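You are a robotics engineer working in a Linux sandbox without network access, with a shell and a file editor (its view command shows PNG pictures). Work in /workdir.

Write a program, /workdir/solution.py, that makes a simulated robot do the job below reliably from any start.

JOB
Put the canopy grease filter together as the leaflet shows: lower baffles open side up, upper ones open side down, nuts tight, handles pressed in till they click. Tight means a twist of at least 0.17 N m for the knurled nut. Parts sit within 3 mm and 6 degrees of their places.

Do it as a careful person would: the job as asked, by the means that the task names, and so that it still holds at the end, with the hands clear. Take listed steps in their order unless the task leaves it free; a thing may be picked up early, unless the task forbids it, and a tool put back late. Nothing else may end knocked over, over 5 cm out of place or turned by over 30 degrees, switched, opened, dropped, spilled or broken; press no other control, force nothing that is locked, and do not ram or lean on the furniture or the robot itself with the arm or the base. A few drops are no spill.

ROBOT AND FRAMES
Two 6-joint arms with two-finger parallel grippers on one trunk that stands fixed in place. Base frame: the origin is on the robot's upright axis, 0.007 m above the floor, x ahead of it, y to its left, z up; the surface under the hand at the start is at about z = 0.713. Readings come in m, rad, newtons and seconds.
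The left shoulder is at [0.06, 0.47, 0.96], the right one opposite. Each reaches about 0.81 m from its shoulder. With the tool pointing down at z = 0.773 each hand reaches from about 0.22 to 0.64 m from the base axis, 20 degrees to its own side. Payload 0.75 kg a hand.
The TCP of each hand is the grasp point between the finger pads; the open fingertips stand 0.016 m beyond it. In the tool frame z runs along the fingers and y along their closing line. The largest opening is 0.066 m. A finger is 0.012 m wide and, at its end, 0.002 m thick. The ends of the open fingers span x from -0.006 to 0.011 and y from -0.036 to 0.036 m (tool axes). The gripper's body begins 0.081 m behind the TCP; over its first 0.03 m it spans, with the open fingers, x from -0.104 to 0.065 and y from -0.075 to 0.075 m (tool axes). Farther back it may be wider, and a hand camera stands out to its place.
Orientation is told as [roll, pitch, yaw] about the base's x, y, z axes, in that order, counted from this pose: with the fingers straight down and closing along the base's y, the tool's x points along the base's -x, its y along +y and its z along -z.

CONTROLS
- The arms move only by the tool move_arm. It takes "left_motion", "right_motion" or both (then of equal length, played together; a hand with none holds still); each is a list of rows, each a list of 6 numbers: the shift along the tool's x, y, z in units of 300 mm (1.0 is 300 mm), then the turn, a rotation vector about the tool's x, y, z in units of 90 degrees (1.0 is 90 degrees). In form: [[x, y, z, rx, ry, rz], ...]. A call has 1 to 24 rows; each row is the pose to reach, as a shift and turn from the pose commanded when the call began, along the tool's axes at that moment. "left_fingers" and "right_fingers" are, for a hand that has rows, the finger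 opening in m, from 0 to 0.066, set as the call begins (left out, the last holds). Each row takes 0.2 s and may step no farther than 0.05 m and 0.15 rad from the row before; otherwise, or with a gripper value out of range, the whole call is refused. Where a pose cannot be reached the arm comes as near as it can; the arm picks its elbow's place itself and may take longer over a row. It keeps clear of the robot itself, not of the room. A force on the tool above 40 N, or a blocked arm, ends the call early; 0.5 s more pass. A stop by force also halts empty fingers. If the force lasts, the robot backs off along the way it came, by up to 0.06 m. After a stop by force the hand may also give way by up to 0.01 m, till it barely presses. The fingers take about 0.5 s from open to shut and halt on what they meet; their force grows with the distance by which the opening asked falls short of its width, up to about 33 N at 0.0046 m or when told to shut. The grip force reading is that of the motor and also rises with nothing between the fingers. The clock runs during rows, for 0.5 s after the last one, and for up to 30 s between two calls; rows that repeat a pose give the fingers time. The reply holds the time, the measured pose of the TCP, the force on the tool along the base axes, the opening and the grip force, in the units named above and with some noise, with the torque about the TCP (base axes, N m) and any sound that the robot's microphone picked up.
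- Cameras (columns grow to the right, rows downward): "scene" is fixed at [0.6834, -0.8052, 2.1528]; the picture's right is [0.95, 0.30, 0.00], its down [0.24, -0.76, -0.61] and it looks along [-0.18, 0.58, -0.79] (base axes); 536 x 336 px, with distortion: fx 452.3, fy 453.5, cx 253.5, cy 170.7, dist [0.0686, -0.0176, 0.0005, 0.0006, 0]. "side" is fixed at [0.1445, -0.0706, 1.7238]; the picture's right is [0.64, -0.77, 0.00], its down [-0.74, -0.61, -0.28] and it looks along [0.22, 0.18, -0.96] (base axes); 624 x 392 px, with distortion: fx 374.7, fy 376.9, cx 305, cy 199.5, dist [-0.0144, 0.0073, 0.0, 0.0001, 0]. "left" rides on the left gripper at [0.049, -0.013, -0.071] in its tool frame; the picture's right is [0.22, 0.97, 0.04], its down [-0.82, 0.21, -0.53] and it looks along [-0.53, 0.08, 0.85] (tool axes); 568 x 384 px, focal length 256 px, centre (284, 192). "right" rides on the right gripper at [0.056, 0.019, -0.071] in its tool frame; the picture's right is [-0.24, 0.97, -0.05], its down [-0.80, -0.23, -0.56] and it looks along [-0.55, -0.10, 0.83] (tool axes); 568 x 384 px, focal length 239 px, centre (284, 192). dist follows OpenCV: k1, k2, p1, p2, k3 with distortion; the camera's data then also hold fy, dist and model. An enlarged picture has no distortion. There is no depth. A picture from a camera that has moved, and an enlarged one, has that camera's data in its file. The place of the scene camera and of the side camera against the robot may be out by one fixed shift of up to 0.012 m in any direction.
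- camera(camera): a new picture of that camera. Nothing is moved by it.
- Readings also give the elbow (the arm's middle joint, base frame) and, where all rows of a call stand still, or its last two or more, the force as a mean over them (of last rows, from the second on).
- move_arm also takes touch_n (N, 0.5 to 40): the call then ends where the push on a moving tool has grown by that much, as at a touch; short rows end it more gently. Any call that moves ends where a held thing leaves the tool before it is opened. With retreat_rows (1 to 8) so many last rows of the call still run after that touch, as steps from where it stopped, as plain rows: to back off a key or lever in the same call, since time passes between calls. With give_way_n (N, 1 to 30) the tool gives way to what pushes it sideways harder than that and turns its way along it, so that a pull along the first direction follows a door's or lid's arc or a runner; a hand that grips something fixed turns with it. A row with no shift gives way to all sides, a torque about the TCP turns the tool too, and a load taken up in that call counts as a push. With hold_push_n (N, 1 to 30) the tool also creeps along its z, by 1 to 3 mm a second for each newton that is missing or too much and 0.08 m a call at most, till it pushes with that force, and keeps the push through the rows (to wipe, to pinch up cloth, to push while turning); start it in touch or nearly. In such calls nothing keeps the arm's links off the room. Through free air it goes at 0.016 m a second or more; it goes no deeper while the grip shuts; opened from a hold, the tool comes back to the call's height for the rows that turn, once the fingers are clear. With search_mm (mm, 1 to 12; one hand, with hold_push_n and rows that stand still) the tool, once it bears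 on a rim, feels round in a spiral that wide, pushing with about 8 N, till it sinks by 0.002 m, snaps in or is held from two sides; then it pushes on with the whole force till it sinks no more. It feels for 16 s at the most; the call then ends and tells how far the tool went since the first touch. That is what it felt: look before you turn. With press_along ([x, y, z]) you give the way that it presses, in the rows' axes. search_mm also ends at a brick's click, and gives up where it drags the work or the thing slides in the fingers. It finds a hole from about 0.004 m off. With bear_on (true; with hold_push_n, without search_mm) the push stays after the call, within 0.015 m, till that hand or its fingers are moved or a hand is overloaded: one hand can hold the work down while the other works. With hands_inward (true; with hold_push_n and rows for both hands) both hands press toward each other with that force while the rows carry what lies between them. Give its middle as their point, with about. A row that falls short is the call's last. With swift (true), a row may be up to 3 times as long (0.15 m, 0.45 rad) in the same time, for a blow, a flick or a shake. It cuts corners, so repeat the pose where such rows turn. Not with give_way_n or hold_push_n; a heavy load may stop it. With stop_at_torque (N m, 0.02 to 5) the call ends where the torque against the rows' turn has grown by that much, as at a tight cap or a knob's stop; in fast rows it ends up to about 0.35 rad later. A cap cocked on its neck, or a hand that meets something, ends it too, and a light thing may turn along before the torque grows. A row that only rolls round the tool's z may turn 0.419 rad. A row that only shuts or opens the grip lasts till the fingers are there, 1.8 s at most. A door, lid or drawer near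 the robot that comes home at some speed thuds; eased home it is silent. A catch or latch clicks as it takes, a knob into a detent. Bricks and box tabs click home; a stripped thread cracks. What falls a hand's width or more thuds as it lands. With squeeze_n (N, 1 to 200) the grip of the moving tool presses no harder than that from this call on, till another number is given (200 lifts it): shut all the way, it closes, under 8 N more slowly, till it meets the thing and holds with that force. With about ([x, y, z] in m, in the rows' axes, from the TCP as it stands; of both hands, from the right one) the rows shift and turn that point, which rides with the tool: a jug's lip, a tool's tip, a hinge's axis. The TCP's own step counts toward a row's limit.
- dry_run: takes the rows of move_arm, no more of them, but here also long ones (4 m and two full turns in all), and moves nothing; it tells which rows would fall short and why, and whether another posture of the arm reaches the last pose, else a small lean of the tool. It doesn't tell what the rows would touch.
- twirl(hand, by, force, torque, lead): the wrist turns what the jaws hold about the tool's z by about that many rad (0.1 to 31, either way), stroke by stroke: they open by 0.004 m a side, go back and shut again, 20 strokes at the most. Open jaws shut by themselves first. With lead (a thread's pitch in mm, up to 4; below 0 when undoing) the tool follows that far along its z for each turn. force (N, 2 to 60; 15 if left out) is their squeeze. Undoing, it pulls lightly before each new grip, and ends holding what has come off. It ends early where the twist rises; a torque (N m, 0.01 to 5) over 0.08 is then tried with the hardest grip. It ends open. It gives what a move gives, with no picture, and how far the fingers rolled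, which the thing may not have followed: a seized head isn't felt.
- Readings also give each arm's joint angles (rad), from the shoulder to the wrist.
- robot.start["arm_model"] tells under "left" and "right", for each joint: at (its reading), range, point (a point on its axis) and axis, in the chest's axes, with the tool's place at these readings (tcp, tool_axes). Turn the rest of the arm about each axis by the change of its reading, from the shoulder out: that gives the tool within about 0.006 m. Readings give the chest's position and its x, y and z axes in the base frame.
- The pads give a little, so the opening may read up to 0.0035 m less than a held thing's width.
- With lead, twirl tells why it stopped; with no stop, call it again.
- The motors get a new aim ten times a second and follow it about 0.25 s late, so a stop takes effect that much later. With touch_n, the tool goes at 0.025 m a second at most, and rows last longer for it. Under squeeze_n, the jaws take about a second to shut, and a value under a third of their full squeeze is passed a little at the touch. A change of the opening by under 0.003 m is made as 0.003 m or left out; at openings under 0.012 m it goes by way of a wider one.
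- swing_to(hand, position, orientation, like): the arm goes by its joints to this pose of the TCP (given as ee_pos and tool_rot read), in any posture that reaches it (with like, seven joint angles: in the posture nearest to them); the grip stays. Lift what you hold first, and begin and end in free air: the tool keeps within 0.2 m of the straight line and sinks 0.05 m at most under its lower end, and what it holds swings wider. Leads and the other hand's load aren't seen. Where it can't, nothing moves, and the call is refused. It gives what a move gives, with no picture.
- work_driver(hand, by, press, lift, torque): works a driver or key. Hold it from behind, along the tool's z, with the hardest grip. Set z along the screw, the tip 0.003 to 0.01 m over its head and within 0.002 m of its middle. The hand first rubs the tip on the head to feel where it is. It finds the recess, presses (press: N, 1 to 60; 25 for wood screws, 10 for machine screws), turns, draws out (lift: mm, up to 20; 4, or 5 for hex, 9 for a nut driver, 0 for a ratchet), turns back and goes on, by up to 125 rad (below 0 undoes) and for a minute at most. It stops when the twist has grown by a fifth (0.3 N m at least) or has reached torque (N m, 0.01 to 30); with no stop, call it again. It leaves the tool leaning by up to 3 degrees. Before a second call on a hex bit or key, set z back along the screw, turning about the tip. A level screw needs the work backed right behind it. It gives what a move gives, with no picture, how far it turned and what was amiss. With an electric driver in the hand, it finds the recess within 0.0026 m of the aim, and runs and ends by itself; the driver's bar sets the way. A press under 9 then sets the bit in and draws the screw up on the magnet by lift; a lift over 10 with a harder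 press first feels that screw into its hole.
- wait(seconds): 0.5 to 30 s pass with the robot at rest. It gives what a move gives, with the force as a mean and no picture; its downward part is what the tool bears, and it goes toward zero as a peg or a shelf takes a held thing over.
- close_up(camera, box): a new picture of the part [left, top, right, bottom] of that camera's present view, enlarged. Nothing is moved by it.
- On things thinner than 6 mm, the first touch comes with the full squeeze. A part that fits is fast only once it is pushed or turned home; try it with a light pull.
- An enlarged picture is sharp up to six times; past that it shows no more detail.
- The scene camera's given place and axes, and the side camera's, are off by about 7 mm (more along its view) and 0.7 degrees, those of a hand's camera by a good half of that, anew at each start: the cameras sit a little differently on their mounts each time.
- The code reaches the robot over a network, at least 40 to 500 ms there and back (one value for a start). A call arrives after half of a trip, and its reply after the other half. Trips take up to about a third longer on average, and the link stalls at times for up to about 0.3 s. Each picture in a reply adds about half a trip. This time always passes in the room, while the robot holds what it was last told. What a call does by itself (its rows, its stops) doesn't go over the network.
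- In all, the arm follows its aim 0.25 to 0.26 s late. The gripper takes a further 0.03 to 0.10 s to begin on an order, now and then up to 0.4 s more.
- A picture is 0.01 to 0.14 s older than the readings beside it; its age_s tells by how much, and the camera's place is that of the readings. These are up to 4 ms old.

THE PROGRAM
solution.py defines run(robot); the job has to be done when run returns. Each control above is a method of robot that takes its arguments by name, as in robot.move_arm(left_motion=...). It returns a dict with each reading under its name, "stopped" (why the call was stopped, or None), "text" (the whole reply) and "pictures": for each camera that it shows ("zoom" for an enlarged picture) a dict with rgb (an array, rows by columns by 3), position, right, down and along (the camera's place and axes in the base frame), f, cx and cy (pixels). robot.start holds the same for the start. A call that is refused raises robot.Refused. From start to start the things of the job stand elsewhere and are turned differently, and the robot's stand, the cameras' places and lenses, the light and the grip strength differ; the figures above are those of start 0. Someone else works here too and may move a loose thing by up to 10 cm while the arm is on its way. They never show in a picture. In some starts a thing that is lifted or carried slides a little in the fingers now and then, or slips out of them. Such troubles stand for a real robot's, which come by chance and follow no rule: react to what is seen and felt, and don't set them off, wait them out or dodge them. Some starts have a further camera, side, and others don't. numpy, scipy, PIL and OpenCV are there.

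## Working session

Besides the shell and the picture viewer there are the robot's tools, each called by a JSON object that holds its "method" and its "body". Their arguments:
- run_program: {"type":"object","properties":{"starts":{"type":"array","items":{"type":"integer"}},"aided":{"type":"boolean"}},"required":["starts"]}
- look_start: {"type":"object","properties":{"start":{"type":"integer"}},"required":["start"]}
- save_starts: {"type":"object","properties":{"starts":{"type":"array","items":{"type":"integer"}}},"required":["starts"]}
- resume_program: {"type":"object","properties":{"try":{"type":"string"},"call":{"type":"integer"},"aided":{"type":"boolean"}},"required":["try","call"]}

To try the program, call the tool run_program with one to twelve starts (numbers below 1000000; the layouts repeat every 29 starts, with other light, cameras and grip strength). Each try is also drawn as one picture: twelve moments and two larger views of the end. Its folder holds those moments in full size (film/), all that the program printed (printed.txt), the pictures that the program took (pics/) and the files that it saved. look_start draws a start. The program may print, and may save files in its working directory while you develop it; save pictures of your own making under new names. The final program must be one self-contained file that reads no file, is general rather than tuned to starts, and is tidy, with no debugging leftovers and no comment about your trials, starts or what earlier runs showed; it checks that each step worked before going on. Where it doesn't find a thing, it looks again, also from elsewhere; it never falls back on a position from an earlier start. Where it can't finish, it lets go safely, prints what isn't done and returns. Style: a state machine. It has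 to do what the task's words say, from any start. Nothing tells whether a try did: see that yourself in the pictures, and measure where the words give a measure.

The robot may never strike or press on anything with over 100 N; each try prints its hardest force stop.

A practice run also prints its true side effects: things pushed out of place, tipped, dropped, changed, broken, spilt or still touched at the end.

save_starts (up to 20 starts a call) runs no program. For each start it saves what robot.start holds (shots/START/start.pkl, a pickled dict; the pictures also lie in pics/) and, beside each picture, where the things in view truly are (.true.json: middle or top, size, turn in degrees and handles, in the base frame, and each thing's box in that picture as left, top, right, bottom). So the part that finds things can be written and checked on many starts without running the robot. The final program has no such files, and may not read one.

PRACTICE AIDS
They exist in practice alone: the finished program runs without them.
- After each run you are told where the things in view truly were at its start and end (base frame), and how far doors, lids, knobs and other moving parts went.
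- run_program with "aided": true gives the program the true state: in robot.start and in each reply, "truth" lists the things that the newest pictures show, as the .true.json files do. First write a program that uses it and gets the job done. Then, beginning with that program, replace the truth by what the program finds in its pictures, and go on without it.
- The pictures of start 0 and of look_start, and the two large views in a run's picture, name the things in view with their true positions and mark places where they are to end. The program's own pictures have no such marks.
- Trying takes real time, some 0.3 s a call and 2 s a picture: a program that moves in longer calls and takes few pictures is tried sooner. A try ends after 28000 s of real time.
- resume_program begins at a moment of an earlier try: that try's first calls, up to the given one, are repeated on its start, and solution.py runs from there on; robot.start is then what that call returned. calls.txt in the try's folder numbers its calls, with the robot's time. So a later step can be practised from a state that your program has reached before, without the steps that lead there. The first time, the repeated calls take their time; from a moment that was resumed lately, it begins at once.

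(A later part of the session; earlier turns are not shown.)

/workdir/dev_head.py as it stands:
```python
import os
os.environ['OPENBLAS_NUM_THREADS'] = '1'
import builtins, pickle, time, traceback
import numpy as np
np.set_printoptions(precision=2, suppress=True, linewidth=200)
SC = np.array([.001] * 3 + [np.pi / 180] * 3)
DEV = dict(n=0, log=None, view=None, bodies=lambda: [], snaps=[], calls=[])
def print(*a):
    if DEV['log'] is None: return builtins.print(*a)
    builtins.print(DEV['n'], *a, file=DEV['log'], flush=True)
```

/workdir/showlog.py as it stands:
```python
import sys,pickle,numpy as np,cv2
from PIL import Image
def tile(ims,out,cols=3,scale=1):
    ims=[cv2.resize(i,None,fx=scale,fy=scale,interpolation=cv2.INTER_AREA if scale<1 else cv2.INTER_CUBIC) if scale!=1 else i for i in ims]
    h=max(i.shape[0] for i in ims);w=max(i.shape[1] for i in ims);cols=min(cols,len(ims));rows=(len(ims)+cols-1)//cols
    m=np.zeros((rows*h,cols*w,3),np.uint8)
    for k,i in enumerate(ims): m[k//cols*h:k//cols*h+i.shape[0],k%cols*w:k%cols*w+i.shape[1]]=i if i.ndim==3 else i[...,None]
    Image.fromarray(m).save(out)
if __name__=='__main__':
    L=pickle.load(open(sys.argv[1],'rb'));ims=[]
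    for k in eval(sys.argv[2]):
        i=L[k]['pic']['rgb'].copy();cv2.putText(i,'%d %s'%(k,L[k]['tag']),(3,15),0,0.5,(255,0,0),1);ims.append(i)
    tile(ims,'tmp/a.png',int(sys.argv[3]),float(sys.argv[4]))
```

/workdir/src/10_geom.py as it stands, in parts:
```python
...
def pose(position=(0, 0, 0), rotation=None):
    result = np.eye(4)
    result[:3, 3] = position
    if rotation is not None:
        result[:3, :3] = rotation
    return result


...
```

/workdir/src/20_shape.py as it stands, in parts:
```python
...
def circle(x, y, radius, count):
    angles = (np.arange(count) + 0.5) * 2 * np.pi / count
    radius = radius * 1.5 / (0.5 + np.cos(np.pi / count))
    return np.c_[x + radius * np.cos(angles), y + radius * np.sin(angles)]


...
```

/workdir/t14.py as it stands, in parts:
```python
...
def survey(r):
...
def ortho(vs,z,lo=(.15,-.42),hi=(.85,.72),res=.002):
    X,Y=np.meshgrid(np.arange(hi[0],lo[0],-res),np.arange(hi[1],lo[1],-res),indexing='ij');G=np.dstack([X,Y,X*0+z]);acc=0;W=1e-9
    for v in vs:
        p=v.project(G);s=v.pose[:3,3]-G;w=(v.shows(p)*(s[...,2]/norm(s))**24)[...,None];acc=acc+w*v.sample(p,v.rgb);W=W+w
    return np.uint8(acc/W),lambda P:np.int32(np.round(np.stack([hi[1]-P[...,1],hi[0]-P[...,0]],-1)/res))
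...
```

```bash
cd /workdir && cat src/40_vision.py src/50_find.py
```

```text
# ---------------------------------------------------------------------------
# Vision: the edges of the shapes are fitted to the edges in the pictures.
# ---------------------------------------------------------------------------

class Body:
    def __init__(self, kind, place, shape=None):
        self.kind, self.shape, self.pose = kind, shape or SHAPES[kind], place

    @property
    def middle(self):
        return apply(self.pose, (self.shape.low + self.shape.high) / 2)

    @property
    def core(self):
        """Points along the body's middle line."""
        half = (self.shape.high[0] - self.shape.low[0]) / 2 - 6 * MM
        return self.middle + np.outer(np.linspace(-half, half, int(half / (4 * MM)) + 1), self.pose[:3, 0])

    def distance(self, points):
        return self.shape.distance(apply(inv(self.pose), points))


class View:
    """A picture without distortion and the pose of the camera that took it."""

    def __init__(self, picture, place=None):
        self.rgb = np.ascontiguousarray(picture["rgb"])
        self.focal = picture["f"]
        self.centre = np.array([picture["cx"], picture["cy"]]) - 0.5
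        self.size = np.array(self.rgb.shape[1::-1])
        self.pose = camera_pose(picture) if place is None else place
        self.free = np.ones(self.rgb.shape[:2], np.uint8)
        self.tone = np.log(cv2.GaussianBlur(self.rgb.astype(np.float32), (0, 0), 0.6) + 25)
        self.edges = self.distances = None

    def project(self, points):
        local = (points - self.pose[:3, 3]) @ self.pose[:3, :3]
        return self.centre + self.focal * local[..., :2] / np.maximum(local[..., 2:], 0.005)

    def rays(self, pixels):
        local = (np.asarray(pixels) - self.centre) / self.focal
        return local @ self.pose[:3, :2].T + self.pose[:3, 2]

    def on_level(self, pixels, height):
        rays = self.rays(pixels)
        return self.pose[:3, 3] + rays * (height - self.pose[2, 3]) / np.minimum(rays[..., 2:], -1e-3)

    def shows(self, pixels, margin=3):
        inside = ((pixels >= margin) & (pixels <= self.size - 1 - margin)).all(-1)
        column, row = np.clip(pixels[inside], 0, self.size - 1).astype(int).T
        inside[inside] = self.free[row, column] > 0
        return inside

    def sample(self, pixels, image=None):
        pixels = pixels.astype(np.float32)
        return cv2.remap(self.tone if image is None else image, pixels[..., 0], pixels[..., 1],
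                         cv2.INTER_LINEAR, borderMode=cv2.BORDER_REPLICATE)

    def gradient(self, points, directions):
        """How far each point's picture moves along a direction, per metre that it is shifted."""
        local = (points - self.pose[:3, 3]) @ self.pose[:3, :3]
        slope = np.c_[directions, -(directions * local[:, :2]).sum(1) / local[:, 2]]
        return (slope * self.focal / local[:, 2:]) @ self.pose[:3, :3].T


def camera_pose(picture):
    u, _, v = np.linalg.svd(np.c_[picture["right"], picture["down"], picture["along"]])
    return pose(picture["position"], u @ v)


class Outline:
    """Points on the edges of a body that a view should show, and what it shows near them."""

    def __init__(self, view, body, others=(), gap=4.0, margin=3):
        self.view, self.body = view, body
        shape = body.shape
        eye = apply(inv(body.pose), view.pose[:3, 3])
        sight = eye - shape.points
        first = np.einsum("ij,ij->i", sight, shape.first) > 0
        second = np.einsum("ij,ij->i", sight, shape.second) > 0
        index = np.flatnonzero(np.where(shape.smooth, first ^ second, first | second))
        pixels = view.project(apply(body.pose, shape.points[index]))
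        shown = view.shows(pixels, margin)
        index, pixels = index[shown], pixels[shown]
        run = view.project(apply(body.pose, shape.points[index] + 1.5 * MM * shape.along[index])) - pixels
        kept = np.flatnonzero(np.diff(np.cumsum(np.minimum(norm(run), gap)) // gap, prepend=0) > 0)
        kept = kept[~shape.hides(shape.points[index[kept]], eye)]
        for other in others:
            if other is not body and len(kept):
                back = inv(other.pose)
                points = apply(back @ body.pose, shape.points[index[kept]])
                kept = kept[~other.shape.hides(points, apply(back, view.pose[:3, 3]))]
        self.index, self.pixels = index[kept], pixels[kept]
        self.local = shape.points[self.index]
        self.run = unit(run[kept])
        self.across = self.run[:, ::-1] * [1, -1]
        self.rim = (first ^ second)[self.index]

    def __len__(self):
        return len(self.index)

    def search(self, reach):
        """Finds the contrast steps within so many pixels across each point."""
        steps = np.arange(-reach - 2, reach + 3.0)
        line = self.pixels[:, None] + steps[:, None] * self.across[:, None]
        profile = sum(self.view.sample(line + k * self.run[:, None]) for k in (-1.5, 0, 1.5)) / 3
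        change = profile[:, 2:] - profile[:, :-2]
        grey = change.mean(2, keepdims=True)
        contrast = np.sqrt(grey[..., 0] ** 2 + 2 * ((change - grey) ** 2).sum(2))
        before, here, after = contrast[:, :-2], contrast[:, 1:-1], contrast[:, 2:]
        peak = (here > before) & (here >= after)
        self.found = steps[2:-2] + np.where(peak, 0.5 * (after - before) / (2 * here - before - after + 1e-9), 0)
        self.strength = peak * np.clip((here - 0.02) / (here + 0.06), 0, 1)
        return self

    def residuals(self, sigma):
        """Weights, distances to the edges found, and their slopes for a step about the base's origin."""
        points = apply(self.body.pose, self.local)
        moved = ((self.view.project(points) - self.pixels) * self.across).sum(1)
        distance = self.found - moved[:, None]
        vote = self.strength * np.exp(-0.5 * (distance / sigma) ** 2)
        total = vote.sum(1)
        slope = self.view.gradient(points, self.across)
        return total / (total + 0.25), (vote * distance).sum(1) / (total + 1e-9), np.c_[slope, cross(points, slope)]

    def support(self, sigma=1.0):
        """For each point, how well the picture bears it out (0 to 1)."""
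        if not len(self):
            return np.zeros(0)
        self.search(int(2 * sigma) + 1)
        return (np.minimum(2 * self.strength, 1) * np.exp(-0.5 * (self.found / sigma) ** 2)).max(1)


class Unknown:
    """Views or bodies that may be off by one common step about a pivot."""

    def __init__(self, members, covariance, pivot=None):
        self.members = members if isinstance(members, list) else [members]
        self.pivot = np.array(self.members[0].pose[:3, 3] if pivot is None else pivot)
        self.prior = self.covariance = covariance
        self.total = np.zeros(6)

    def move(self, step):
        motion = stepped(pose(self.pivot), step) @ pose(-self.pivot)
        for member in self.members:
            member.pose = motion @ member.pose
        self.pivot = self.pivot + step[:3]
        self.total = self.total + step

    def slopes(self, outline, slopes):
        sign = (outline.body in self.members) - (outline.view in self.members)
        return sign * slopes @ lever(-self.pivot)


def fit(views, bodies, unknowns, others=(), sigmas=(4, 2, 1, 0.7), gap=4.0):
    """Moves the unknowns till the bodies' edges lie on those in the views."""
    others = list(dict.fromkeys([*bodies, *others]))
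    size = 6 * len(unknowns)
    prior = np.zeros((size, size))
    for k, unknown in enumerate(unknowns):
        prior[6 * k:6 * k + 6, 6 * k:6 * k + 6] = np.linalg.inv(unknown.prior)
    for sigma in sigmas:
        outlines = [Outline(v, b, others, max(gap, 1.5 * sigma)) for v in views for b in bodies]
        outlines = [o.search(int(2.5 * sigma) + 1) for o in outlines if len(o)]
        for _ in range(5):
            matrix, pull = prior.copy(), -prior @ np.concatenate([u.total for u in unknowns])
            for outline in outlines:
                weight, distance, slopes = outline.residuals(sigma)
                slopes = np.concatenate([u.slopes(outline, slopes) for u in unknowns], 1)
                weighted = slopes.T * weight / (2 * sigma) ** 2
                matrix += weighted @ slopes
                pull += weighted @ distance
            for unknown, step in zip(unknowns, np.linalg.solve(matrix, pull).reshape(-1, 6)):
                unknown.move(1.3 * step)
    covariance = np.linalg.inv(matrix)
    for k, unknown in enumerate(unknowns):
        unknown.covariance = covariance[6 * k:6 * k + 6, 6 * k:6 * k + 6]


def agreement(views, bodies, others=(), sigma=1.0):
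    """Share of the bodies' edges that the views bear out, and the number of points tried."""
    others = list(dict.fromkeys([*bodies, *others]))
    support = np.concatenate([Outline(v, b, others).support(sigma) for v in views for b in bodies])
    return support.sum() / (len(support) + 3), len(support)


def edge_distances(view):
    """At half size and for eight directions: how many pixels away the nearest such edge is."""
    if view.distances is None:
        tone = cv2.resize(view.tone, None, fx=0.5, fy=0.5, interpolation=cv2.INTER_AREA)
        grey = tone.mean(2, keepdims=True)
        tone = 1000 * (grey + 2 * (tone - grey))
        dx, dy = cv2.Sobel(tone, -1, 1, 0), cv2.Sobel(tone, -1, 0, 1)
        edges = cv2.Canny(dx.astype(np.int16), dy.astype(np.int16), 250, 500, L2gradient=True) > 0
        edges &= view.free[::2, ::2][:edges.shape[0], :edges.shape[1]] > 0
        sector = np.arctan2(2 * (dx * dy).sum(2), (dx * dx - dy * dy).sum(2)) * 4 / np.pi
        view.distances = np.array([
            cv2.distanceTransform(np.uint8(~(edges & (np.abs(wrap(sector - k, 8)) < 1))), cv2.DIST_L2, 3)
            for k in range(8)]) * 2
    return view.distances


def hunt(views, bodies, unknown, others=(), tries=1500):
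    """Coarse search over all that the unknown may be off by; returns the best few steps."""
    others = list(dict.fromkeys([*bodies, *others]))
    random = np.random.default_rng(0)
    outlines = [o for o in (Outline(v, b, others, 6.0) for v in views for b in bodies) if len(o)]
    if not outlines:
        return [np.zeros(6)]
    stride = sum(map(len, outlines)) // 160 + 1
    terms = []
    for outline in outlines:
        view, points = outline.view, apply(outline.body.pose, outline.local[::stride])
        sector = np.round(np.arctan2(*outline.across[::stride].T[::-1]) * 8 / np.pi).astype(int) % 8
        slopes = [unknown.slopes(outline, np.c_[np.tile(axis, (len(points), 1)), cross(points, axis)])
                  for axis in view.pose[:3, :3].T]
        terms.append((view, sector, apply(inv(view.pose), points).T.astype(np.float32), np.float32(slopes)))

    def score(steps, blur):
        total = 0
        for view, sector, local, slopes in terms:
            x, y, z = local[:, :, None] + slopes @ steps.T.astype(np.float32)
            scale = np.float32(view.focal / 2) / np.maximum(z, np.float32(0.005))
            distances = edge_distances(view)
            column = (x * scale + np.float32(view.centre[0] / 2 + 0.25)).astype(np.int32)
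            row = (y * scale + np.float32(view.centre[1] / 2 + 0.25)).astype(np.int32)
            inside = (column >= 0) & (column < distances.shape[2] - 1) & (row >= 0) & (row < distances.shape[1] - 1)
            column, row = column * inside, row * inside
            inside &= view.free[2 * row, 2 * column] > 0
            near = 1 / (1 + (distances[sector[:, None], row, column] / np.float32(blur)) ** 2)
            total = total + np.where(inside, near, np.float32(0.4)).sum(0)
        return total

    root = np.linalg.cholesky(unknown.prior)
    motion = np.concatenate([(v.focal * (s[:2] - s[2] * (p[:2] / p[2])[..., None]) / p[2][:, None]).reshape(-1, 6)
                             for v, _, p, s in terms]) @ root
    sway, axes = np.linalg.eigh(2 * motion.T @ motion / len(motion))
    sway = np.sqrt(np.maximum(sway, 1e-9))
    draws = random.normal(size=(tries, 6)) * 1.2
    draws[0] = 0
    blur = max(sway.max() / 4, 3.0)
    while True:
        merit = score(draws @ axes.T @ root.T, blur) - 0.5 * (draws ** 2).sum(1)
        best = []
        for _ in range(12):
            best.append(draws[merit.argmax()])
            merit[norm((draws - best[-1]) * sway) < max(blur, 4)] -= 1000
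        if blur < 1.6:
            return [root @ axes @ draw for draw in best[:3]]
        draws = np.repeat(best, 40, 0) + random.normal(size=(480, 6)) * np.minimum(0.5, 0.6 * blur / sway)
        draws[::40] = best
        blur *= 0.75


def locate(views, bodies, unknown, others=(), tries=1500, keep=2):
    """Coarse search and fit in one; returns the agreement and the number of points behind it."""
    poses, pivot = [m.pose for m in unknown.members], unknown.pivot
    results = []
    for step in hunt(views, bodies, unknown, others, tries)[:keep]:
        for member, place in zip(unknown.members, poses):
            member.pose = place
        unknown.pivot, unknown.total = pivot, np.zeros(6)
        unknown.move(step)
        fit(views, bodies, [unknown], others, (2.5, 1.2), 7.0)
        share = agreement(views, bodies, others)[0]
        results.append((share, [m.pose for m in unknown.members], unknown.pivot, unknown.total))
        if share > 0.7:
            break
    _, poses, unknown.pivot, unknown.total = max(results, key=lambda result: result[0])
    for member, place in zip(unknown.members, poses):
        member.pose = place
    fit(views, bodies, [unknown], others, (0.8,))
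    return agreement(views, bodies, others)


# ---------------------------------------------------------------------------
# Finding parts. The edges of many views are laid onto level planes, where
# those of that height add up; matches in them are then tried on the views.
# ---------------------------------------------------------------------------

CELL = 1.5 * MM


def edge_pixels(view):
    """The view's edge pixels, the direction in which each edge runs, and its strength."""
    if view.edges is None:
        grey = view.tone.mean(2, keepdims=True)
        tone = cv2.GaussianBlur(1000 * (grey + 2 * (view.tone - grey)), (0, 0), 0.7)
        dx, dy = cv2.Scharr(tone, -1, 1, 0, scale=0.25), cv2.Scharr(tone, -1, 0, 1, scale=0.25)
        edges = cv2.Canny(dx.astype(np.int16), dy.astype(np.int16), 150, 300, L2gradient=True)
        found = np.nonzero(edges * view.free)
        sine, cosine = (cv2.GaussianBlur(x.sum(2), (0, 0), 1.2)[found] for x in (2 * dx * dy, dx * dx - dy * dy))
        angle, size = np.arctan2(sine, cosine) / 2, np.hypot(sine, cosine) ** 0.5
        view.edges = np.c_[found[::-1]], np.c_[-np.sin(angle), np.cos(angle)], size / (size + 200)
    return view.edges


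class Evidence:
    def __init__(self, views, low, high, level):
        self.low, self.planes = np.asarray(low), {}
        self.size = ((np.asarray(high) - self.low) / CELL / 4).astype(int) * 4
        grid = np.stack(np.meshgrid(*[np.arange(1.5, n, 4) for n in self.size]), -1) * CELL + self.low
        grid = np.dstack([grid, np.full(grid.shape[:2], level + 10 * MM)])
        cover, records = 0, []
        for view in views:
            cover = cover + sharpness(view.pose, view.focal, grid) * view.shows(view.project(grid), 0)
            pixels, run, strength = edge_pixels(view)
            points = view.on_level(pixels, level)
            run = (view.on_level(pixels + run / np.abs(run).max(1, keepdims=True), level) - points) @ [1, 1j, 0]
            vote = strength * sharpness(view.pose, view.focal, points) * np.minimum(np.abs(run) / CELL, 3) * np.exp(2j * np.angle(run))
            records.append((points, (view.pose[:3, 3] - points) / (view.pose[2, 3] - level), vote))
        self.points, self.rise, self.votes = map(np.concatenate, zip(*records))
        self.cover = cv2.resize(np.float32(cover), tuple(self.size))

    def cells(self, points):
        column, row = np.moveaxis(np.clip((points[..., :2] - self.low) / CELL + 0.5, 0, self.size - 1).astype(int), -1, 0)
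        return row * self.size[0] + column

    def plane(self, height):
        """Per cell, the mean edge at this height, as a complex number at twice the edge's angle."""
        key = round((height - self.points[0, 2]) / (2 * MM))
        if key not in self.planes:
            cells = self.cells(self.points + key * 2 * MM * self.rise)
            total = np.dstack([np.bincount(cells, part, self.size.prod()).reshape(self.size[::-1])
                               for part in (self.votes.real, self.votes.imag)]).astype(np.float32)
            total[[0, -1]] = total[:, [0, -1]] = 0
            self.planes[key] = cv2.GaussianBlur(total, (0, 0), 1.0) * 2.5 / (self.cover[..., None] + 0.1)
        return self.planes[key]

    def matches(self, body, count):
        """The best places for a body, which is given as it lies but at x = y = 0."""
        shape = body.shape
        points, along = apply(body.pose, shape.points), shape.along @ body.pose[:3, :3].T
        up = body.pose[2, :3]
        shown = (np.abs(along[:, 2]) < 0.5) & ((shape.first @ up > 0.1) != (shape.second @ up > 0.1))
        shown |= np.minimum(shape.first @ up, shape.second @ up) > 0.99
        shown &= ~shape.hides(shape.points, 9 * up)
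        points, angles = points[shown], np.angle(along[shown] @ [1, 1j, 0])
        flat = points @ [1, 1j, 0]
        weights = np.where(np.abs(np.cos(angles)) < 0.7, 2.5 if np.ptp(points[:, 0]) > 0.15 else 1, 1)
        order = np.argsort(np.angle(flat - flat.mean()))
        chosen = order[np.searchsorted(np.cumsum(weights[order]), (np.arange(90) + 0.5) / 90 * weights.sum())]

        def merit(origins, yaws, chosen):
            total = 0
            for k in chosen:
                spot = origins + flat[k] * yaws
                cells = self.cells(np.stack([spot.real, spot.imag], -1))
                edge = self.plane(points[k, 2]).view(np.complex64).ravel()[cells]
                total = total + np.clip((edge * (yaws * yaws * np.exp(2j * angles[k])).conj()).real, -0.1, 0.5)
            return total / len(chosen)

        origins, yaws = [], []
        for anchor in chosen[7::15]:
            plane = cv2.GaussianBlur(self.plane(points[anchor, 2]), (0, 0), 1.0).view(np.complex64)[..., 0]
            rows, columns = np.nonzero(np.abs(self.plane(points[anchor, 2]).view(np.complex64)[..., 0]) > 0.3)
            for side in SIDES:
                yaws.append(side * np.exp(1j * (np.angle(plane[rows, columns]) / 2 - angles[anchor])))
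                origins.append(self.low @ [1, 1j] + (columns + 1j * rows) * CELL - flat[anchor] * yaws[-1])
        origins, yaws = np.concatenate(origins), np.concatenate(yaws)
        best = np.argsort(-merit(origins, yaws, chosen[::5]))[:3000]
        origins, yaws = origins[best], yaws[best]
        merits = merit(origins, yaws, chosen)
        places = []
        while len(places) < count and len(merits) and merits.max() > 0.15:
            k = merits.argmax()
            places.append(pose((origins[k].real, origins[k].imag, 0), rot_z(np.angle(yaws[k]))) @ body.pose)
            DEV.setdefault('merit', {})[id(places[-1])] = merits[k]  #dev
            apart = (origins + flat.mean() * yaws - origins[k] - flat.mean() * yaws[k]) / yaws[k]
            merits[(np.abs(apart.real) < 0.4 * np.ptp(points[:, 0])) & (np.abs(apart.imag) < 6 * MM)] = 0
        return places


def sharpness(camera, focal, points):
    """From 0 to 1: how finely a camera shows a level surface at these points."""
    sight = camera[..., :3, 3] - points
    grain = norm(sight) ** 2 / np.maximum(sight[..., 2], MM) / focal
    return 1 / (1 + (grain / (1.5 * MM)) ** 3)


def best_views(views, body, count=5):
    points = apply(body.pose, body.shape.points[::len(body.shape.points) // 40])
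    worth = np.array([(sharpness(view.pose, view.focal, points) * view.shows(view.project(points))).mean() for view in views])
    return [views[k] for k in np.argsort(-worth)[:count] if worth[k] > max(0.1, 0.3 * worth.max())]


def tinted(view, kind):
    """For handles, the view with all but blue left out."""
    if kind != "handle":
        return view
    if not hasattr(view, "blue"):
        view.blue = copy.copy(view)
        view.blue.tone = np.dstack([np.clip(view.tone[..., 2] - view.tone[..., 0], 0.15, 0.6)] * 3)
        view.blue.edges = view.blue.distances = None
    view.blue.pose = view.pose
    return view.blue


def brightness(views, body):
    return np.median([np.median(view.sample(view.project(body.core)[None], view.rgb)) for view in views])


def likeness(views, body, others, sigma=1.3):
    """From 0 to 1: how well the views bear out both the long and the short edges of a body."""
    outlines = [Outline(tinted(view, body.kind), body, others) for view in views]
    support = np.concatenate([outline.support(sigma) for outline in outlines])
    along = np.abs(body.shape.along[np.concatenate([outline.index for outline in outlines])])
    return np.sqrt(np.prod([support[group].sum() / (group.sum() + 2) for group in (along[:, :2] > 0.7).T]))
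```

```bash
cd /workdir && cat src/55_table.py src/60_arm.py src/70_survey.py
```

```text
KIT = {"comb": 2, "block": 1, "handle": 2, "strip": 2, "baffle": 9, "nut": 4}
UPSIDE_DOWN = pose([0, 0, 13.8 * MM], rot_x(np.pi))
STANCES = {"baffle": [np.eye(4), UPSIDE_DOWN],
           "handle": [pose([0, 0, 10 * MM]), pose([0, 0, 5 * MM], rot_x(np.pi / 2)),
                      pose([0, 0, 11 * MM], rot_x(np.pi / 2))]}


class Table:
    """What lies where on the table."""

    def __init__(self, frame):
        self.frame, self.level, self.parts = frame, frame.pose[2, 3], []
        self.wall = pose([0, 0.59, 0])
        self.leaflet = pose([0.58, 0.2, 0], rot_z(-np.pi / 2))

    @property
    def bodies(self):
        return [self.frame, *self.parts]

    def of_kind(self, kind):
        return [part for part in self.parts if part.kind == kind]

    def overlaps(self, body):
        return any(min(other.distance(body.core).min(), 1 if other is self.frame else body.distance(other.core).min())
                   < (1 if "handle" in (body.kind, other.kind) else 7) * MM for other in self.bodies)

    def find(self, views, low, high):
        """Adds the parts still missing that the views show between these corners."""
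        plain = Evidence(views, low, high, self.level)
        for kind, number in KIT.items():
            missing = number - len(self.of_kind(kind))
            if not missing:
                continue
            evidence = plain if kind != "handle" else Evidence([tinted(v, kind) for v in views], low, high, self.level)
            found = []
            for stance in STANCES.get(kind, [np.eye(4)]):
                for place in evidence.matches(Body(kind, raised(stance, self.level)), 3 * missing + 5):
                    body = Body(kind, place)
                    best = best_views(views, body)
                    if best and not self.overlaps(body):
                        doubt = spread(3, [10, 5, 5], place[:3, :3]) if kind == "handle" else spread([3, 3, 0.6], [0.2, 0.2, 2])
                        fit([tinted(v, kind) for v in best], [body], [Unknown(body, doubt, body.middle)], self.near(body), (3, 2, 1.2), 6.0)
                        found.append((likeness(best, body, self.near(body)), body))
                        body.note = '%s%.2f' % ('^' if body.pose[2, 2] > .7 else 'v', found[-1][0]) + ('/%d' % brightness(best, body) if kind == 'comb' else '')  #dev
            out = []  #dev
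            for share, body in sorted(found, key=lambda item: -item[0]):
                if not self.overlaps(body): out.append(body.note + ''.join([f'({b.note[2:]})' for _, b in sorted(found, key=lambda item: -item[0]) if b.note[0] != body.note[0] and norm(b.middle - body.middle) < .02][:1]))  #dev
                if share > 0.5 and len(self.of_kind(kind)) < number and not self.overlaps(body):
                    self.parts.append(body)
            print(kind, *out[:missing], '|', *out[missing:missing + 1])  #dev

    def near(self, body):
        """The bodies that may hide some of this one."""
        return [other for other in self.bodies if other is not body and other.distance(body.core).min() < 45 * MM]

    def find_bounds(self, views):
        """Finds the foot of the wall on the left and that of the leaflet behind the parts."""
        self.corners = np.concatenate([apply(body.pose, body.shape.corners) for body in self.bodies])
        line = Body("line", pose(self.level * UP), Shape([box((-205, 205), (0, 0.3), (0, 0.3))], spacing=4 * MM))
        found = {}
        for name, low, high, way in (("wall", (0.15, self.corners[:, 1].max() - 0.05), (0.9, 0.9), 0),
                                     ("leaflet", (self.frame.pose[0, 3] + 0.12, -0.15), (0.9, 0.6), -np.pi / 2)):
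            for place in Evidence(views, low, high, self.level).matches(line, 40):
                turned = wrap(heading(place) - way, np.pi)
                place = pose(place[:3, 3], rot_z(way + turned))
                x, y, _ = apply(inv(place), self.corners).T
                if abs(turned) < 0.35 and -0.12 < y[np.abs(x) < 0.17].max(initial=-1) < 6 * MM:
                    found.setdefault(name, place)
        print("bounds", [(k, v[:2, 3], round(heading(v) / DEG)) for k, v in found.items()])  #dev
        ahead = self.corners[np.abs(self.corners[:, 1] - self.frame.pose[1, 3]) < 0.17]
        self.wall = found.get("wall", pose([0, self.corners[:, 1].max(), 0]))
        self.leaflet = found.get("leaflet", pose([ahead[:, 0].max(), self.frame.pose[1, 3], 0], rot_z(-np.pi / 2)))

    def room(self, points):
        """How far points stay from the wall, the leaning leaflet and the robot's own base plate."""
        wall = -apply(inv(self.wall), points)[..., 1]
        local = apply(inv(self.leaflet), points)
        leaflet = np.maximum(np.abs(local[..., 0]) - 0.22, 0.6 * (points[..., 2] - self.level) - 0.8 * local[..., 1])
        plate = np.maximum(points[..., 0] - 0.175, points[..., 2] - 0.86)
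        return np.minimum(np.minimum(wall, leaflet), plate)


# ---------------------------------------------------------------------------
# The arms. Poses are those of the true tool: the joint readings corrected by
# offsets that are found from pictures at the start.
# ---------------------------------------------------------------------------

UPPER_ARM, ELBOW_SET, FOREARM, HAND = np.hypot(0.3, 0.06), np.arctan2(0.06, 0.3), 0.3, 0.1997
FLANGE = np.array([[0, 0, 1.0], [0, 1, 0], [-1, 0, 0]])
DOWN = np.diag([-1.0, 1.0, -1.0])
TIP = np.array([3.5, 0, 16]) * MM
JOINT_LOW = np.array([-2.0, -1.2, 0.36, -2.0, 0.15, -2.98])
JOINT_HIGH = np.array([2.0, 1.2, 2.9, 2.0, 2.15, 2.98])
JOINT_SAG = np.array([0, 0.012, 0, 0, 0, 0])
JOINT_PLAY = np.array([0.002, 0.014, 0.004, 0.002, 0.0015, 0.0015])
WIDE_OPEN = 66 * MM
HULL = MM * np.array([(x, side * y, z) for side in SIDES for x, y, z in [
    (-45, 75, -81), (30, 75, -81), (-45, 75, -111), (30, 75, -111), (-104, 25, -85), (-125, 25, -135),
    (70, 35, -58), (75, 35, -90), (35, 50, -215), (-35, 50, -215)]])


class Arm:
    def __init__(self, robot, name):
        self.robot, self.name = robot, name
        self.shoulder = np.array([0.06, 0.47 if name == "left" else -0.47, 0.96])
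        self.offsets, self.trend = np.zeros(6), np.zeros(6)
        self.read(robot.start)
        self.lens = View(robot.start["pictures"][name])
        self.lens.pose = self.told_mount = self.mount = inv(self.pose) @ self.lens.pose
        self.masks = {}

    def forward(self, joints):
        waist, shoulder, elbow, a, b, c = joints
        forearm = rot_z(waist) @ rot_y(shoulder + elbow - np.pi / 2)
        rotation = forearm @ rot_x(a) @ rot_y(b) @ rot_x(c) @ FLANGE
        upper_arm = rot_z(waist) @ rot_y(shoulder + ELBOW_SET)
        return pose(self.shoulder + UPPER_ARM * upper_arm[:, 2] + FOREARM * forearm[:, 0] + HAND * rotation[:, 2],
                    rotation)

    def inverse(self, places):
        """Joint angles for one pose or many; beyond reach the arm is stretched toward it."""
        wrist = places[..., :3, 3] - HAND * places[..., :3, 2] - self.shoulder
        waist = np.arctan2(wrist[..., 1], wrist[..., 0])
        span = np.clip(norm(wrist), 0.05, UPPER_ARM + FOREARM - 1e-9)
        shoulder = (np.arctan2(norm(wrist[..., :2]), wrist[..., 2]) - ELBOW_SET
                    - np.arccos((UPPER_ARM ** 2 + span ** 2 - FOREARM ** 2) / (2 * UPPER_ARM * span)))
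        elbow = ELBOW_SET + np.arccos((span ** 2 - UPPER_ARM ** 2 - FOREARM ** 2) / (2 * UPPER_ARM * FOREARM))
        forearm = Rotation.from_euler("ZY", np.stack([waist, shoulder + elbow - np.pi / 2], -1)).as_matrix()
        m = forearm.swapaxes(-1, -2) @ places[..., :3, :3] @ FLANGE.T
        return np.stack([waist, shoulder, elbow, np.arctan2(m[..., 1, 0], -m[..., 2, 0]),
                         np.arccos(np.clip(m[..., 0, 0], -1, 1)), np.arctan2(m[..., 0, 1], m[..., 0, 2])], -1)

    def leeway(self, places):
        """How far (rad) the joint nearest to its limit stays from it; below zero out of reach."""
        joints = self.inverse(places)
        return np.minimum(joints - JOINT_LOW, JOINT_HIGH - joints).min(-1)

    def jacobian(self, joints):
        here = self.forward(joints)
        return np.array([step_between(here, self.forward(joints + 1e-4 * axis)) for axis in np.eye(6)]).T / 1e-4

    def read(self, reply):
        rotation = Rotation.from_euler("xyz", reply[self.name + "_tool_rot"]).as_matrix() @ DOWN
        self.readings = self.inverse(pose(reply[self.name + "_ee_pos"], rotation))
        self.opening = reply[self.name + "_grip_width"]
        self.force = np.array(reply[self.name + "_ft_force"])
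        self.reply = reply

    @property
    def joints(self):
        return self.readings + self.offsets

    @property
    def pose(self):
        return self.forward(self.joints)

    def line(self, start, end, pace):
        """Joint angles row by row: the tool goes straight while its joints' even motion turns it."""
        first, last = self.forward(start)[:3, 3], self.forward(end)[:3, 3]
        for count in itertools.count(max(1, int(np.ceil(norm(last - first) / pace)))):
            places = np.array([pose(first + share * (last - first), self.forward(start + share * (end - start))[:3, :3])
                               for share in np.linspace(0, 1, count + 1)])
            path = np.clip(self.inverse(places), np.minimum(JOINT_LOW, start), np.maximum(JOINT_HIGH, start))
            places = [self.forward(joints) for joints in path]
            steps = np.array([step_between(a, b) for a, b in zip(places, places[1:])])
            if norm(steps[:, :3]).max() < 0.045 and norm(steps[:, 3:]).max() < 0.135:
                return list(path[1:])

    def aim(self, joints):
        """The pose to command so that the joints come to rest at these angles, friction allowed for."""
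        return self.forward(joints - self.offsets - JOINT_SAG + self.trend * JOINT_PLAY)

    def move(self, *targets, pace=0.04, rest=0, fingers=None, **options):
        """Goes through the poses, counted from where the tool is now; tells whether nothing stopped it."""
        path = [self.joints]
        for target in targets:
            path += self.line(path[-1], np.clip(self.inverse(target), JOINT_LOW, JOINT_HIGH), pace)
        path += path[-1:] * rest
        aims = [self.aim(path[0])]
        for before, joints in zip(path, path[1:]):
            self.trend = np.clip(self.trend + (joints - before) / 0.0015, -1, 1)
            step = step_between(aims[-1], self.aim(joints))
            count = int(max(norm(step[:3]) / 0.049, norm(step[3:]) / 0.148)) + 1
            aims += [stepped(aims[-1], step * (k + 1) / count) for k in range(count)]
        if fingers is not None:
            options[self.name + "_fingers"] = float(np.clip(fingers, 0, WIDE_OPEN))
        for k in range(0, len(aims) - 1, 24):
            steps = [step_between(np.eye(4), inv(aims[k]) @ aim) for aim in aims[k + 1:k + 25]]
            rows = (np.array(steps) / np.repeat([0.3, np.pi / 2], 3)).tolist()
            self.read(self.robot.move_arm(**{self.name + "_motion": rows}, **options))
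            if self.reply["stopped"]:
                return False
        return True

    def unmasked(self, view, opening):
        """The pixels of one of this hand's views that the fingers leave free."""
        key = (round(opening / MM), view.focal, *view.centre, self.mount.round(3).tobytes())
        if key not in self.masks:
            grid = np.stack(np.meshgrid(*[np.arange(1.5, n, 4) for n in view.size]), -1)
            rays = np.c_[((grid - view.centre) / view.focal).reshape(-1, 2), np.ones(grid.size // 2)]
            hidden = finger_shape(opening, FINGER).hides(apply(self.mount, 0.3 * rays), self.mount[:3, 3])
            hidden = cv2.resize(np.float32(hidden.reshape(grid.shape[:2])), tuple(view.size))
            self.masks = dict([*self.masks.items()][-10:])
            self.masks[key] = cv2.erode(np.uint8(hidden < 0.2), np.ones((5, 5), np.uint8))
        return self.masks[key]

    def look(self, point=None, zoom=1.0):
        """A new picture from this hand's camera, enlarged round a point."""
        middle = self.lens.size / 2 if point is None else self.lens.project(
            apply(self.told_mount @ inv(self.pose @ self.mount), point))
        view = close_up(self.robot, self.name, self.lens.size, middle, zoom)
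        self.readings = self.inverse(view.pose @ inv(self.told_mount))
        view.pose, view.free = self.pose @ self.mount, self.unmasked(view, self.opening)
        view.arm, view.readings = self, self.readings
        return view

    def find_mount(self):
        """Finds where the camera sits from its picture of the open fingers; tells whether that worked."""
        views = [self.look(), self.look(apply(self.pose, TIP), 2.0)]
        fingers = [Body("fingers", np.eye(4), finger_shape(self.opening, FINGER[:2]))]
        for view in views:
            view.pose, view.free = self.told_mount, np.ones_like(view.free)
        unknown, tone = Unknown(views, spread(8, 0.35)), views[0].tone
        lit = np.clip((cv2.GaussianBlur(views[0].rgb, (0, 0), 1).max(2) - 65.0) / 25, 0, 1)
        views[0].tone = np.float32(np.dstack([lit] * 3))
        fit(views[:1], fingers, [unknown], sigmas=(16, 12, 8, 8, 6, 4, 3, 2), gap=3)
        views[0].tone = tone
        fit(views, fingers, [unknown], sigmas=(3, 1.5, 1))
        print(self.name, "mount", unknown.total / SC, agreement(views, fingers))  #dev
        if agreement(views, fingers)[0] < 0.62:
            return False
        self.mount = views[0].pose
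        self.lens.free = self.unmasked(self.lens, WIDE_OPEN)
        return True


def close_up(robot, camera, size, middle, zoom):
    half = size / zoom / 2
    middle = np.clip(middle, half, size - half)
    corners = [int(round(x)) for x in (*(middle - half), *(middle + half))]
    return View(robot.close_up(camera=camera, box=corners)["pictures"]["zoom"])


class Calibration:
    """Kalman filter over the frame's pose, both arms' joint offsets and their cameras' mounts."""

    def __init__(self, arms, frame):
        self.arms, self.frame = arms, frame
        joints = np.diag((np.array([0.7, 0.7, 0.7, 2.5, 1.5, 3.0]) * DEG) ** 2)
        self.covariance = block_diag(spread([15, 15, 10], [0.02, 0.02, 2]), *[joints, spread(0.3, 0.3)] * 2)

    def take_in(self, view, others=()):
        """Learns from one hand camera's view of the frame, if that shows it well."""
        arm = view.arm
        tool = arm.forward(view.readings + arm.offsets)
        view.pose = tool @ arm.mount
        first = 6 + 12 * self.arms.index(arm)
        slopes = np.zeros((6, 30))
        slopes[:, :6] = -lever(tool[:3, 3] - self.frame.pose[:3, 3])
        slopes[:, first:first + 6] = arm.jacobian(view.readings + arm.offsets)
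        slopes[:, first + 6:first + 12] = np.kron(np.eye(2), tool[:3, :3]) @ lever(-TIP)
        unknown = Unknown(view, slopes @ self.covariance @ slopes.T + spread(0.6, 0.2), tool[:3, 3])
        share, count = locate([view], [self.frame], unknown, others)
        if share < .65: print(arm.name, "cal", round(share, 2), count, unknown.total / SC)  #dev
        if share < 0.55 or count < 200:
            return False
        gain = self.covariance @ slopes.T @ np.linalg.inv(unknown.prior)
        self.covariance = self.covariance - gain @ (unknown.prior - unknown.covariance) @ gain.T
        steps = (gain @ unknown.total).reshape(5, 6)
        self.frame.pose = stepped(self.frame.pose, steps[0])
        for arm, offsets, mount in zip(self.arms, steps[1::2], steps[2::2]):
            arm.offsets = arm.offsets + offsets
            arm.mount = stepped(pose(TIP), mount) @ pose(-TIP) @ arm.mount
        return True


# ---------------------------------------------------------------------------
# Looking round with the hand cameras.
# ---------------------------------------------------------------------------

class Trouble(Exception):
    """A step did not work; the state machine decides how to go on."""


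WORK_LOW, WORK_HIGH, ROUGH_LEVEL = np.array([0.15, -0.47]), np.array([0.8, 0.72]), 0.72
RANDOM = np.random.default_rng(0)


def grid(low, high, level, spacing):
    x, y = np.meshgrid(*[np.arange(a + spacing / 2, b, spacing) for a, b in zip(low, high)])
    return np.c_[x.ravel(), y.ravel(), np.full(x.size, level)]


class Surveyor:
    def __init__(self, robot):
        self.robot = robot
        self.left, self.right = self.arms = Arm(robot, "left"), Arm(robot, "right")
        self.table = Table(Body("frame", pose([0.4, 0.1, ROUGH_LEVEL])))
        self.views = []
        DEV['bodies'] = lambda: self.table.bodies  #dev

    def park(self, arm):
        place = pose(arm.shoulder + [0.26, 0, 0.04], DOWN)
        if norm(step_between(arm.pose, place)[:3]) > 0.03:
            arm.move(raised(arm.pose, max(0, self.table.level + 0.11 - arm.pose[2, 3])), place)

    def make_way(self, arm):
        self.park(self.right if arm is self.left else self.left)

    def look_at(self, points, weights=1.0, arms=None, roll=None, lean=None, heights=(0.11, 0.22)):
        """Takes a picture from the safe pose that shows the points best."""
        options, count = [], 900
        for arm in arms or self.arms:
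            places = np.tile(np.eye(4), (count, 1, 1))
            spots = RANDOM.choice(points, count, p=None if np.isscalar(weights) else weights / weights.sum())
            places[:, :3, 3] = spots + RANDOM.uniform(-0.17, 0.17, (count, 3))
            places[:, 2, 3] = self.table.level + RANDOM.uniform(*heights, count)
            rolls = RANDOM.uniform(-2.8, 2.8, count) if roll is None else RANDOM.normal(roll, 0.15, count)
            scatter = RANDOM.normal(size=(count, 3)) * [0.22, 0.22, 0]
            outward = np.angle((places[:, :3, 3] - arm.shoulder) @ [1, 1j, 0])
            places[:, :3, :3] = (Rotation.from_rotvec(np.outer(outward, UP))
                                 * Rotation.from_rotvec(scatter + (0 if lean is None else lean))
                                 * Rotation.from_rotvec(np.outer(rolls, UP))).as_matrix() @ DOWN
            safe = (arm.leeway(places) > 0.1) & (self.table.room(carried(places, np.r_[HULL, [TIP]])).min(1) > 0.03)
            if not safe.any():
                continue
            places, cameras = places[safe], places[safe] @ arm.mount
            seen = arm.lens.shows(arm.lens.project(apply(arm.told_mount, carried(np.linalg.inv(cameras), points))), 10)
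            worth = (seen * weights * sharpness(cameras[:, None], arm.lens.focal, points)).sum(1)
            worth *= 1 - 0.05 * np.abs(arm.inverse(places) - arm.joints).max(1) - 0.6 * (lean is not None) * norm(scatter[safe])
            options.append((worth.max(), arm, places[worth.argmax()]))
        if not options:
            raise Trouble("no hand can see that place")
        _, arm, place = max(options, key=lambda option: option[0])
        self.travel(arm, place, fingers=WIDE_OPEN)
        return arm.look()

    def travel(self, arm, place, **options):
        self.make_way(arm)
        arm.move(place, rest=1, **options)

    def find_frame(self):
        """Finds the frame roughly, in the scene camera's picture or else in a hand camera's."""
        for arm in self.arms[::-1]:
            self.park(arm)
        frame, scene = self.table.frame, View(self.robot.start["pictures"]["scene"])
        for attempt in range(10):
            spot = frame.pose[:3, 3] + RANDOM.normal(size=3) * [0.03, 0.1, 0] * (attempt > 0)
            if attempt % 3:
                view = self.look_at(grid(spot[:2] - 0.15, spot[:2] + 0.15, ROUGH_LEVEL, 0.06), heights=(0.18, 0.26))
            else:
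                zoom = norm(spot - scene.pose[:3, 3]) / scene.focal / (1.7 * MM)
                view = close_up(self.robot, "scene", scene.size, scene.project(spot), max(zoom, 1))
            for place in Evidence([view], WORK_LOW, WORK_HIGH, ROUGH_LEVEL).matches(Body("frame", pose(ROUGH_LEVEL * UP)), 4):
                body = Body("frame", place)
                share, count = locate([view], [body], Unknown(body, spread(12, [2, 2, 3])))
                print("frame", attempt, round(share, 2), count)  #dev
                if share > 0.52 and count > 200:
                    frame.pose = pose(view.on_level(view.project(body.pose[:3, 3]), ROUGH_LEVEL),
                                      rot_z(wrap(heading(body.pose), np.pi)))
                    return
        raise Trouble("the frame is not in sight")

    def calibrate(self):
        """Finds each camera's mount and each arm's joint offsets from views of the frame."""
        frame, views = self.table.frame, []
        calibration = Calibration(self.arms, frame)
        rim = np.array([(x, y, 20) for x in (-90, 90) for y in (-130, -45, 45, 130)]) * MM
        postures = [(0, 0, 0), (-1, 0.3, -0.1), (-1.8, -0.2, -0.3), (-0.4, -0.3, -0.4), (0.8, 0.3, -0.3), (1.8, -0.2, 0)]
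        for arm in self.arms:
            mounted, good = False, 0
            for roll, *lean in postures * 3:
                view = self.look_at(apply(frame.pose, rim), arms=[arm], roll=roll, lean=np.r_[lean, 0], heights=(0.11, 0.17))
                if not mounted:
                    mounted = arm.find_mount()
                    view.free = arm.unmasked(view, arm.opening)
                if mounted and calibration.take_in(view):
                    views.append(view)
                    good += 1
                    if good == len(postures):
                        break
            if good < 4:
                raise Trouble(f"the {arm.name} hand's camera could not be calibrated")
        calibration = Calibration(self.arms, frame)
        for view in views:
            calibration.take_in(view)
        for view in views:
            view.pose = view.arm.forward(view.readings + view.arm.offsets) @ view.arm.mount
        self.table.level, self.views = frame.pose[2, 3], views
        print('offsets', self.left.offsets / DEG, self.right.offsets / DEG, frame.pose[:3, 3] / MM)  #dev

    def sweep(self, views, points, arms, most):
        """Adds views till the points have been seen well, or no more of them can be."""
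        for _ in range(most):
            cover = sum((sharpness(v.pose, v.focal, points) * v.shows(v.project(points), 8) for v in views),
                        np.zeros(len(points)))
            if (cover < 1).mean() < 0.03:
                break
            views.append(self.look_at(points, np.exp(-1.5 * cover), arms))

    def survey(self):
        points = grid(WORK_LOW + 0.04, WORK_HIGH - [0.08, 0.04], self.table.level, 0.035)
        self.sweep(self.views, points[points[:, 1] < 0], [self.right], 7)
        self.sweep(self.views, points[points[:, 1] > 0], [self.left], 7)
        self.table.find(self.views, WORK_LOW, WORK_HIGH)
        self.table.find_bounds(self.views)
```

```bash
cd /workdir && cat e4.py xv.py sv.py t14.py; ls runs | tail -30; du -sh runs; ls start0/pics
```

```text
def main(robot):
    S = int(os.getcwd().split('start')[-1])
    J = Surveyor(robot); J.find_frame(); J.calibrate(); T = J.table
    data = DEV['data'] = dict(frame=T.frame.pose, arms=[(a.offsets, a.mount) for a in J.arms])
    DEV['tag'] = 'survey'; J.survey(); data['bodies'] = [(b.kind, b.pose) for b in T.bodies]; snap()
    if S in (35, 40, 29):
        for k, b in enumerate(T.bodies):
            if [c for c in T.bodies[:k] if c.kind == b.kind and (c.pose[2, 2] > .7) == (b.pose[2, 2] > .7)]: continue
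            p = apply(b.pose, [.085, .11, .02]) if b.kind == 'frame' else b.middle if b.kind in ('nut', 'block', 'handle') else min(b.core[[1, -2]], key=lambda p: norm(p[:2] - [.45, .2]))
            arm = J.left if p[1] > 0.02 else J.right
            for roll in (-2, -1, 0, 1, 2):
                try: J.look_at(p + RANDOM.normal(size=(12, 3)) * [.02, .02, 0], arms=[arm], roll=roll, heights=(.08, .11))
                except Trouble: continue
                snap(); DEV['tag'] = 'm%d' % k; arm.look(p, 3 if b.kind in ('block', 'handle') else 5); snap(); DEV['tag'] = 'x'
import glob,sys
for f in ['dev_head.py']+sorted(glob.glob('src/*.py')): exec(compile(open(f).read(),f,'exec'))
import json
from showlog import tile
def rundir(r): return sorted(glob.glob(f'runs/{r}*' if '_' not in str(r) else f'runs/{r}'))[-1]
import functools
@functools.lru_cache(4)
def record(r):
    R=pickle.load(open(rundir(r)+'/rec.pkl','rb'));fs=sorted(glob.glob(rundir(r)+'/pics/*_zoom.png'),key=lambda f:int(f.split('/')[-1].split('_')[0]))
    ns=[c[0] for c in R['calls'] if c[1]=='close_up'];R['files']=dict(zip(ns,fs if not R.get('resumed') else fs[-len(ns):]));return R
def loadview(r,s):
    f=record(r)['files'][s['n']][:-4];p=json.load(open(f+'.json'));p['rgb']=cv2.imread(f+'.png')[...,::-1];v=View(p,s['pose']);v.n=s['n'];v.cam=s['cam']
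    v.free=cv2.resize(np.unpackbits(s['free'],1)[:,:v.size[0]//4],tuple(v.size),interpolation=cv2.INTER_NEAREST);return v
def draw(view,bodies,text='',s=1,labels=None):
    im=cv2.resize(view.rgb,None,fx=s,fy=s,interpolation=cv2.INTER_CUBIC)
    fr=cv2.resize(view.free,None,fx=s,fy=s,interpolation=cv2.INTER_NEAREST)
    im[(fr==0)]=np.minimum(im[fr==0].astype(int)+[0,0,40],255)
    for k,b in enumerate(bodies):
        o=Outline(view,b,bodies,3.0)
        for p,g in zip(o.pixels,o.support()):
            x,y=((p+.5)*s).astype(int);im[y:y+1,x:x+1]=(0,255,0) if g>.5 else (255,0,0)
        if labels and len(o): cv2.putText(im,labels[k],tuple((o.pixels.mean(0)*s).astype(int).tolist()),0,0.4,(0,0,255),1)
    cv2.putText(im,text,(3,15),0,0.5,(255,0,255),1);return im
from xv import *
# sv.py run "expr of n,tag,cam,k" cols scale
ims=[]
for r in sys.argv[1].split(','):
  for k,s in enumerate(record(r)['snaps']):
    if eval(sys.argv[2],dict(s,k=k)): ims.append(draw(loadview(r,s),[Body(*b) for b in s['bodies']] if len(sys.argv)<6 else [],f"{r[4:]} {s['n']} {s['tag']}"))
tile(ims[:24],'tmp/a.png',int(sys.argv[3]),float(sys.argv[4]))
from xv import *
def survey(r):
    R=record(r);d=R['data'];vs=[];arms={}
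    for n in('left','right'):
        sn=[x for x in R['snaps'] if x['cam']==n and x['tag']=='survey'][0];p=json.load(open(R['files'][sn['n']][:-3]+'json'));p['rgb']=np.zeros((384,568,3),np.uint8)
        class Rb: start=dict(R['calls'][sn['n']-2][3],pictures={n:p})
        arms[n]=Arm(Rb,n)
    for a,(o,m) in zip(arms.values(),d['arms']): a.offsets=o;a.mount=m
    for sn in R['snaps']:
        if sn['cam']=='fixed' or sn['pose'][2,3]<0 or sn['tag'] not in (None,'survey'): continue
        v=loadview(r,dict(sn,pose=None));a=arms[sn['cam']];v.pose=a.forward(a.inverse(v.pose@inv(a.told_mount))+a.offsets)@a.mount;v.arm=a;vs.append(v)
    return vs,Body('frame',d['frame'])
def ortho(vs,z,lo=(.15,-.42),hi=(.85,.72),res=.002):
    X,Y=np.meshgrid(np.arange(hi[0],lo[0],-res),np.arange(hi[1],lo[1],-res),indexing='ij');G=np.dstack([X,Y,X*0+z]);acc=0;W=1e-9
    for v in vs:
        p=v.project(G);s=v.pose[:3,3]-G;w=(v.shows(p)*(s[...,2]/norm(s))**24)[...,None];acc=acc+w*v.sample(p,v.rgb);W=W+w
    return np.uint8(acc/W),lambda P:np.int32(np.round(np.stack([hi[1]-P[...,1],hi[0]-P[...,0]],-1)/res))
ST={'up':('baffle',np.eye(4)),'dn':('baffle',pose([0,0,.0138],rot_x(np.pi))),'comb':('comb',np.eye(4)),'strip':('strip',np.eye(4)),'nut':('nut',np.eye(4)),'block':('block',np.eye(4)),'hup':('handle',pose([0,0,.009])),'hly':('handle',pose([0,0,.006],rot_x(np.pi/2)))}
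if __name__=='__main__':
  for s in map(int,sys.argv[1:]):
    vs,fr=survey(s);z=fr.pose[2,3];t=time.time();E=Evidence(vs,(.15,-.45),(.85,.75),z);print('ev',time.time()-t)
    for n,(k,P) in ST.items():
        t=time.time();pl=E.matches(Body(k,raised(P,z)),12 if k=='baffle' else 6);t1=time.time()-t;out=[]
        for p in pl:
            b=Body(k,p);w=best_views(vs,b)
            if not w: continue
            fit(w,[b],[Unknown(b,spread([3,3,.5],[.1,.1,2]))],[fr],(2,1.2),7.);out.append('%d,%d:%.2f/%.2f'%(*(b.pose[:2,3]*1e3),DEV['merit'][id(p)],agreement(w,[b],[fr],1.3)[0]))
        print(n,'%.2f %.2f'%(t1,time.time()-t),*out)
    tile([ortho(vs,z+.01,res=.001)[0]],'tmp/a.png')
011_start2
011_start3
011_start4
011_start5
011_start6
011_start7
011_start8
011_start9
012_start10
012_start11
012_start12
012_start13
012_start14
012_start15
012_start16
012_start17
012_start18
012_start19
013_start29
013_start30
013_start31
013_start33
013_start34
013_start35
013_start37
013_start38
013_start39
013_start40
013_start44
013_start46
1.7G	runs
000_left.json
000_left.png
000_right.json
000_right.png
000_scene.json
000_scene.png
000_side.json
000_side.png
```

View /workdir/start0/pics/000_side.png

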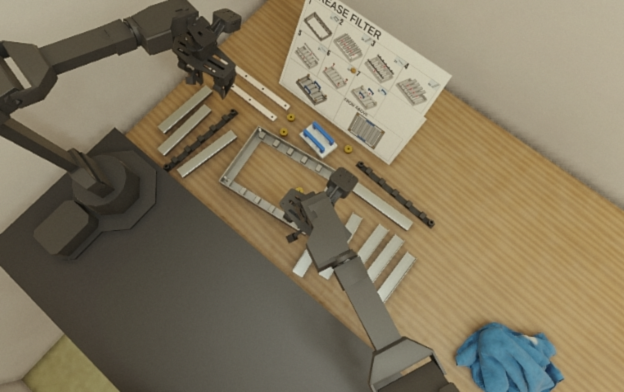

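```bash
cd /workdir && rm -rf runs/00* runs/010*; cat > t17.py <<'EOF'
from t14 import *
ims=[]
for s in sys.argv[1:]:
    vs,fr=survey('013_start'+s); im,f=ortho(vs,fr.pose[2,3]+.008,hi=(.8,.68),lo=(.15,-.42),res=.0016); im=np.ascontiguousarray(im)
    for sh in (.47,-.47):
        c=f(np.array([.06,sh]))
        cv2.circle(im,tuple(map(int,c)),int(.594/.0016),(255,0,0),1)
    cv2.putText(im,'%s L%d'%(s,int(s)%29),(3,15),0,0.5,(255,0,255),1); ims.append(im)
tile(ims,'tmp/a.png',2,1)
EOF
python t17.py 29 30 31 33 35 40
```

```text
(no output)
```

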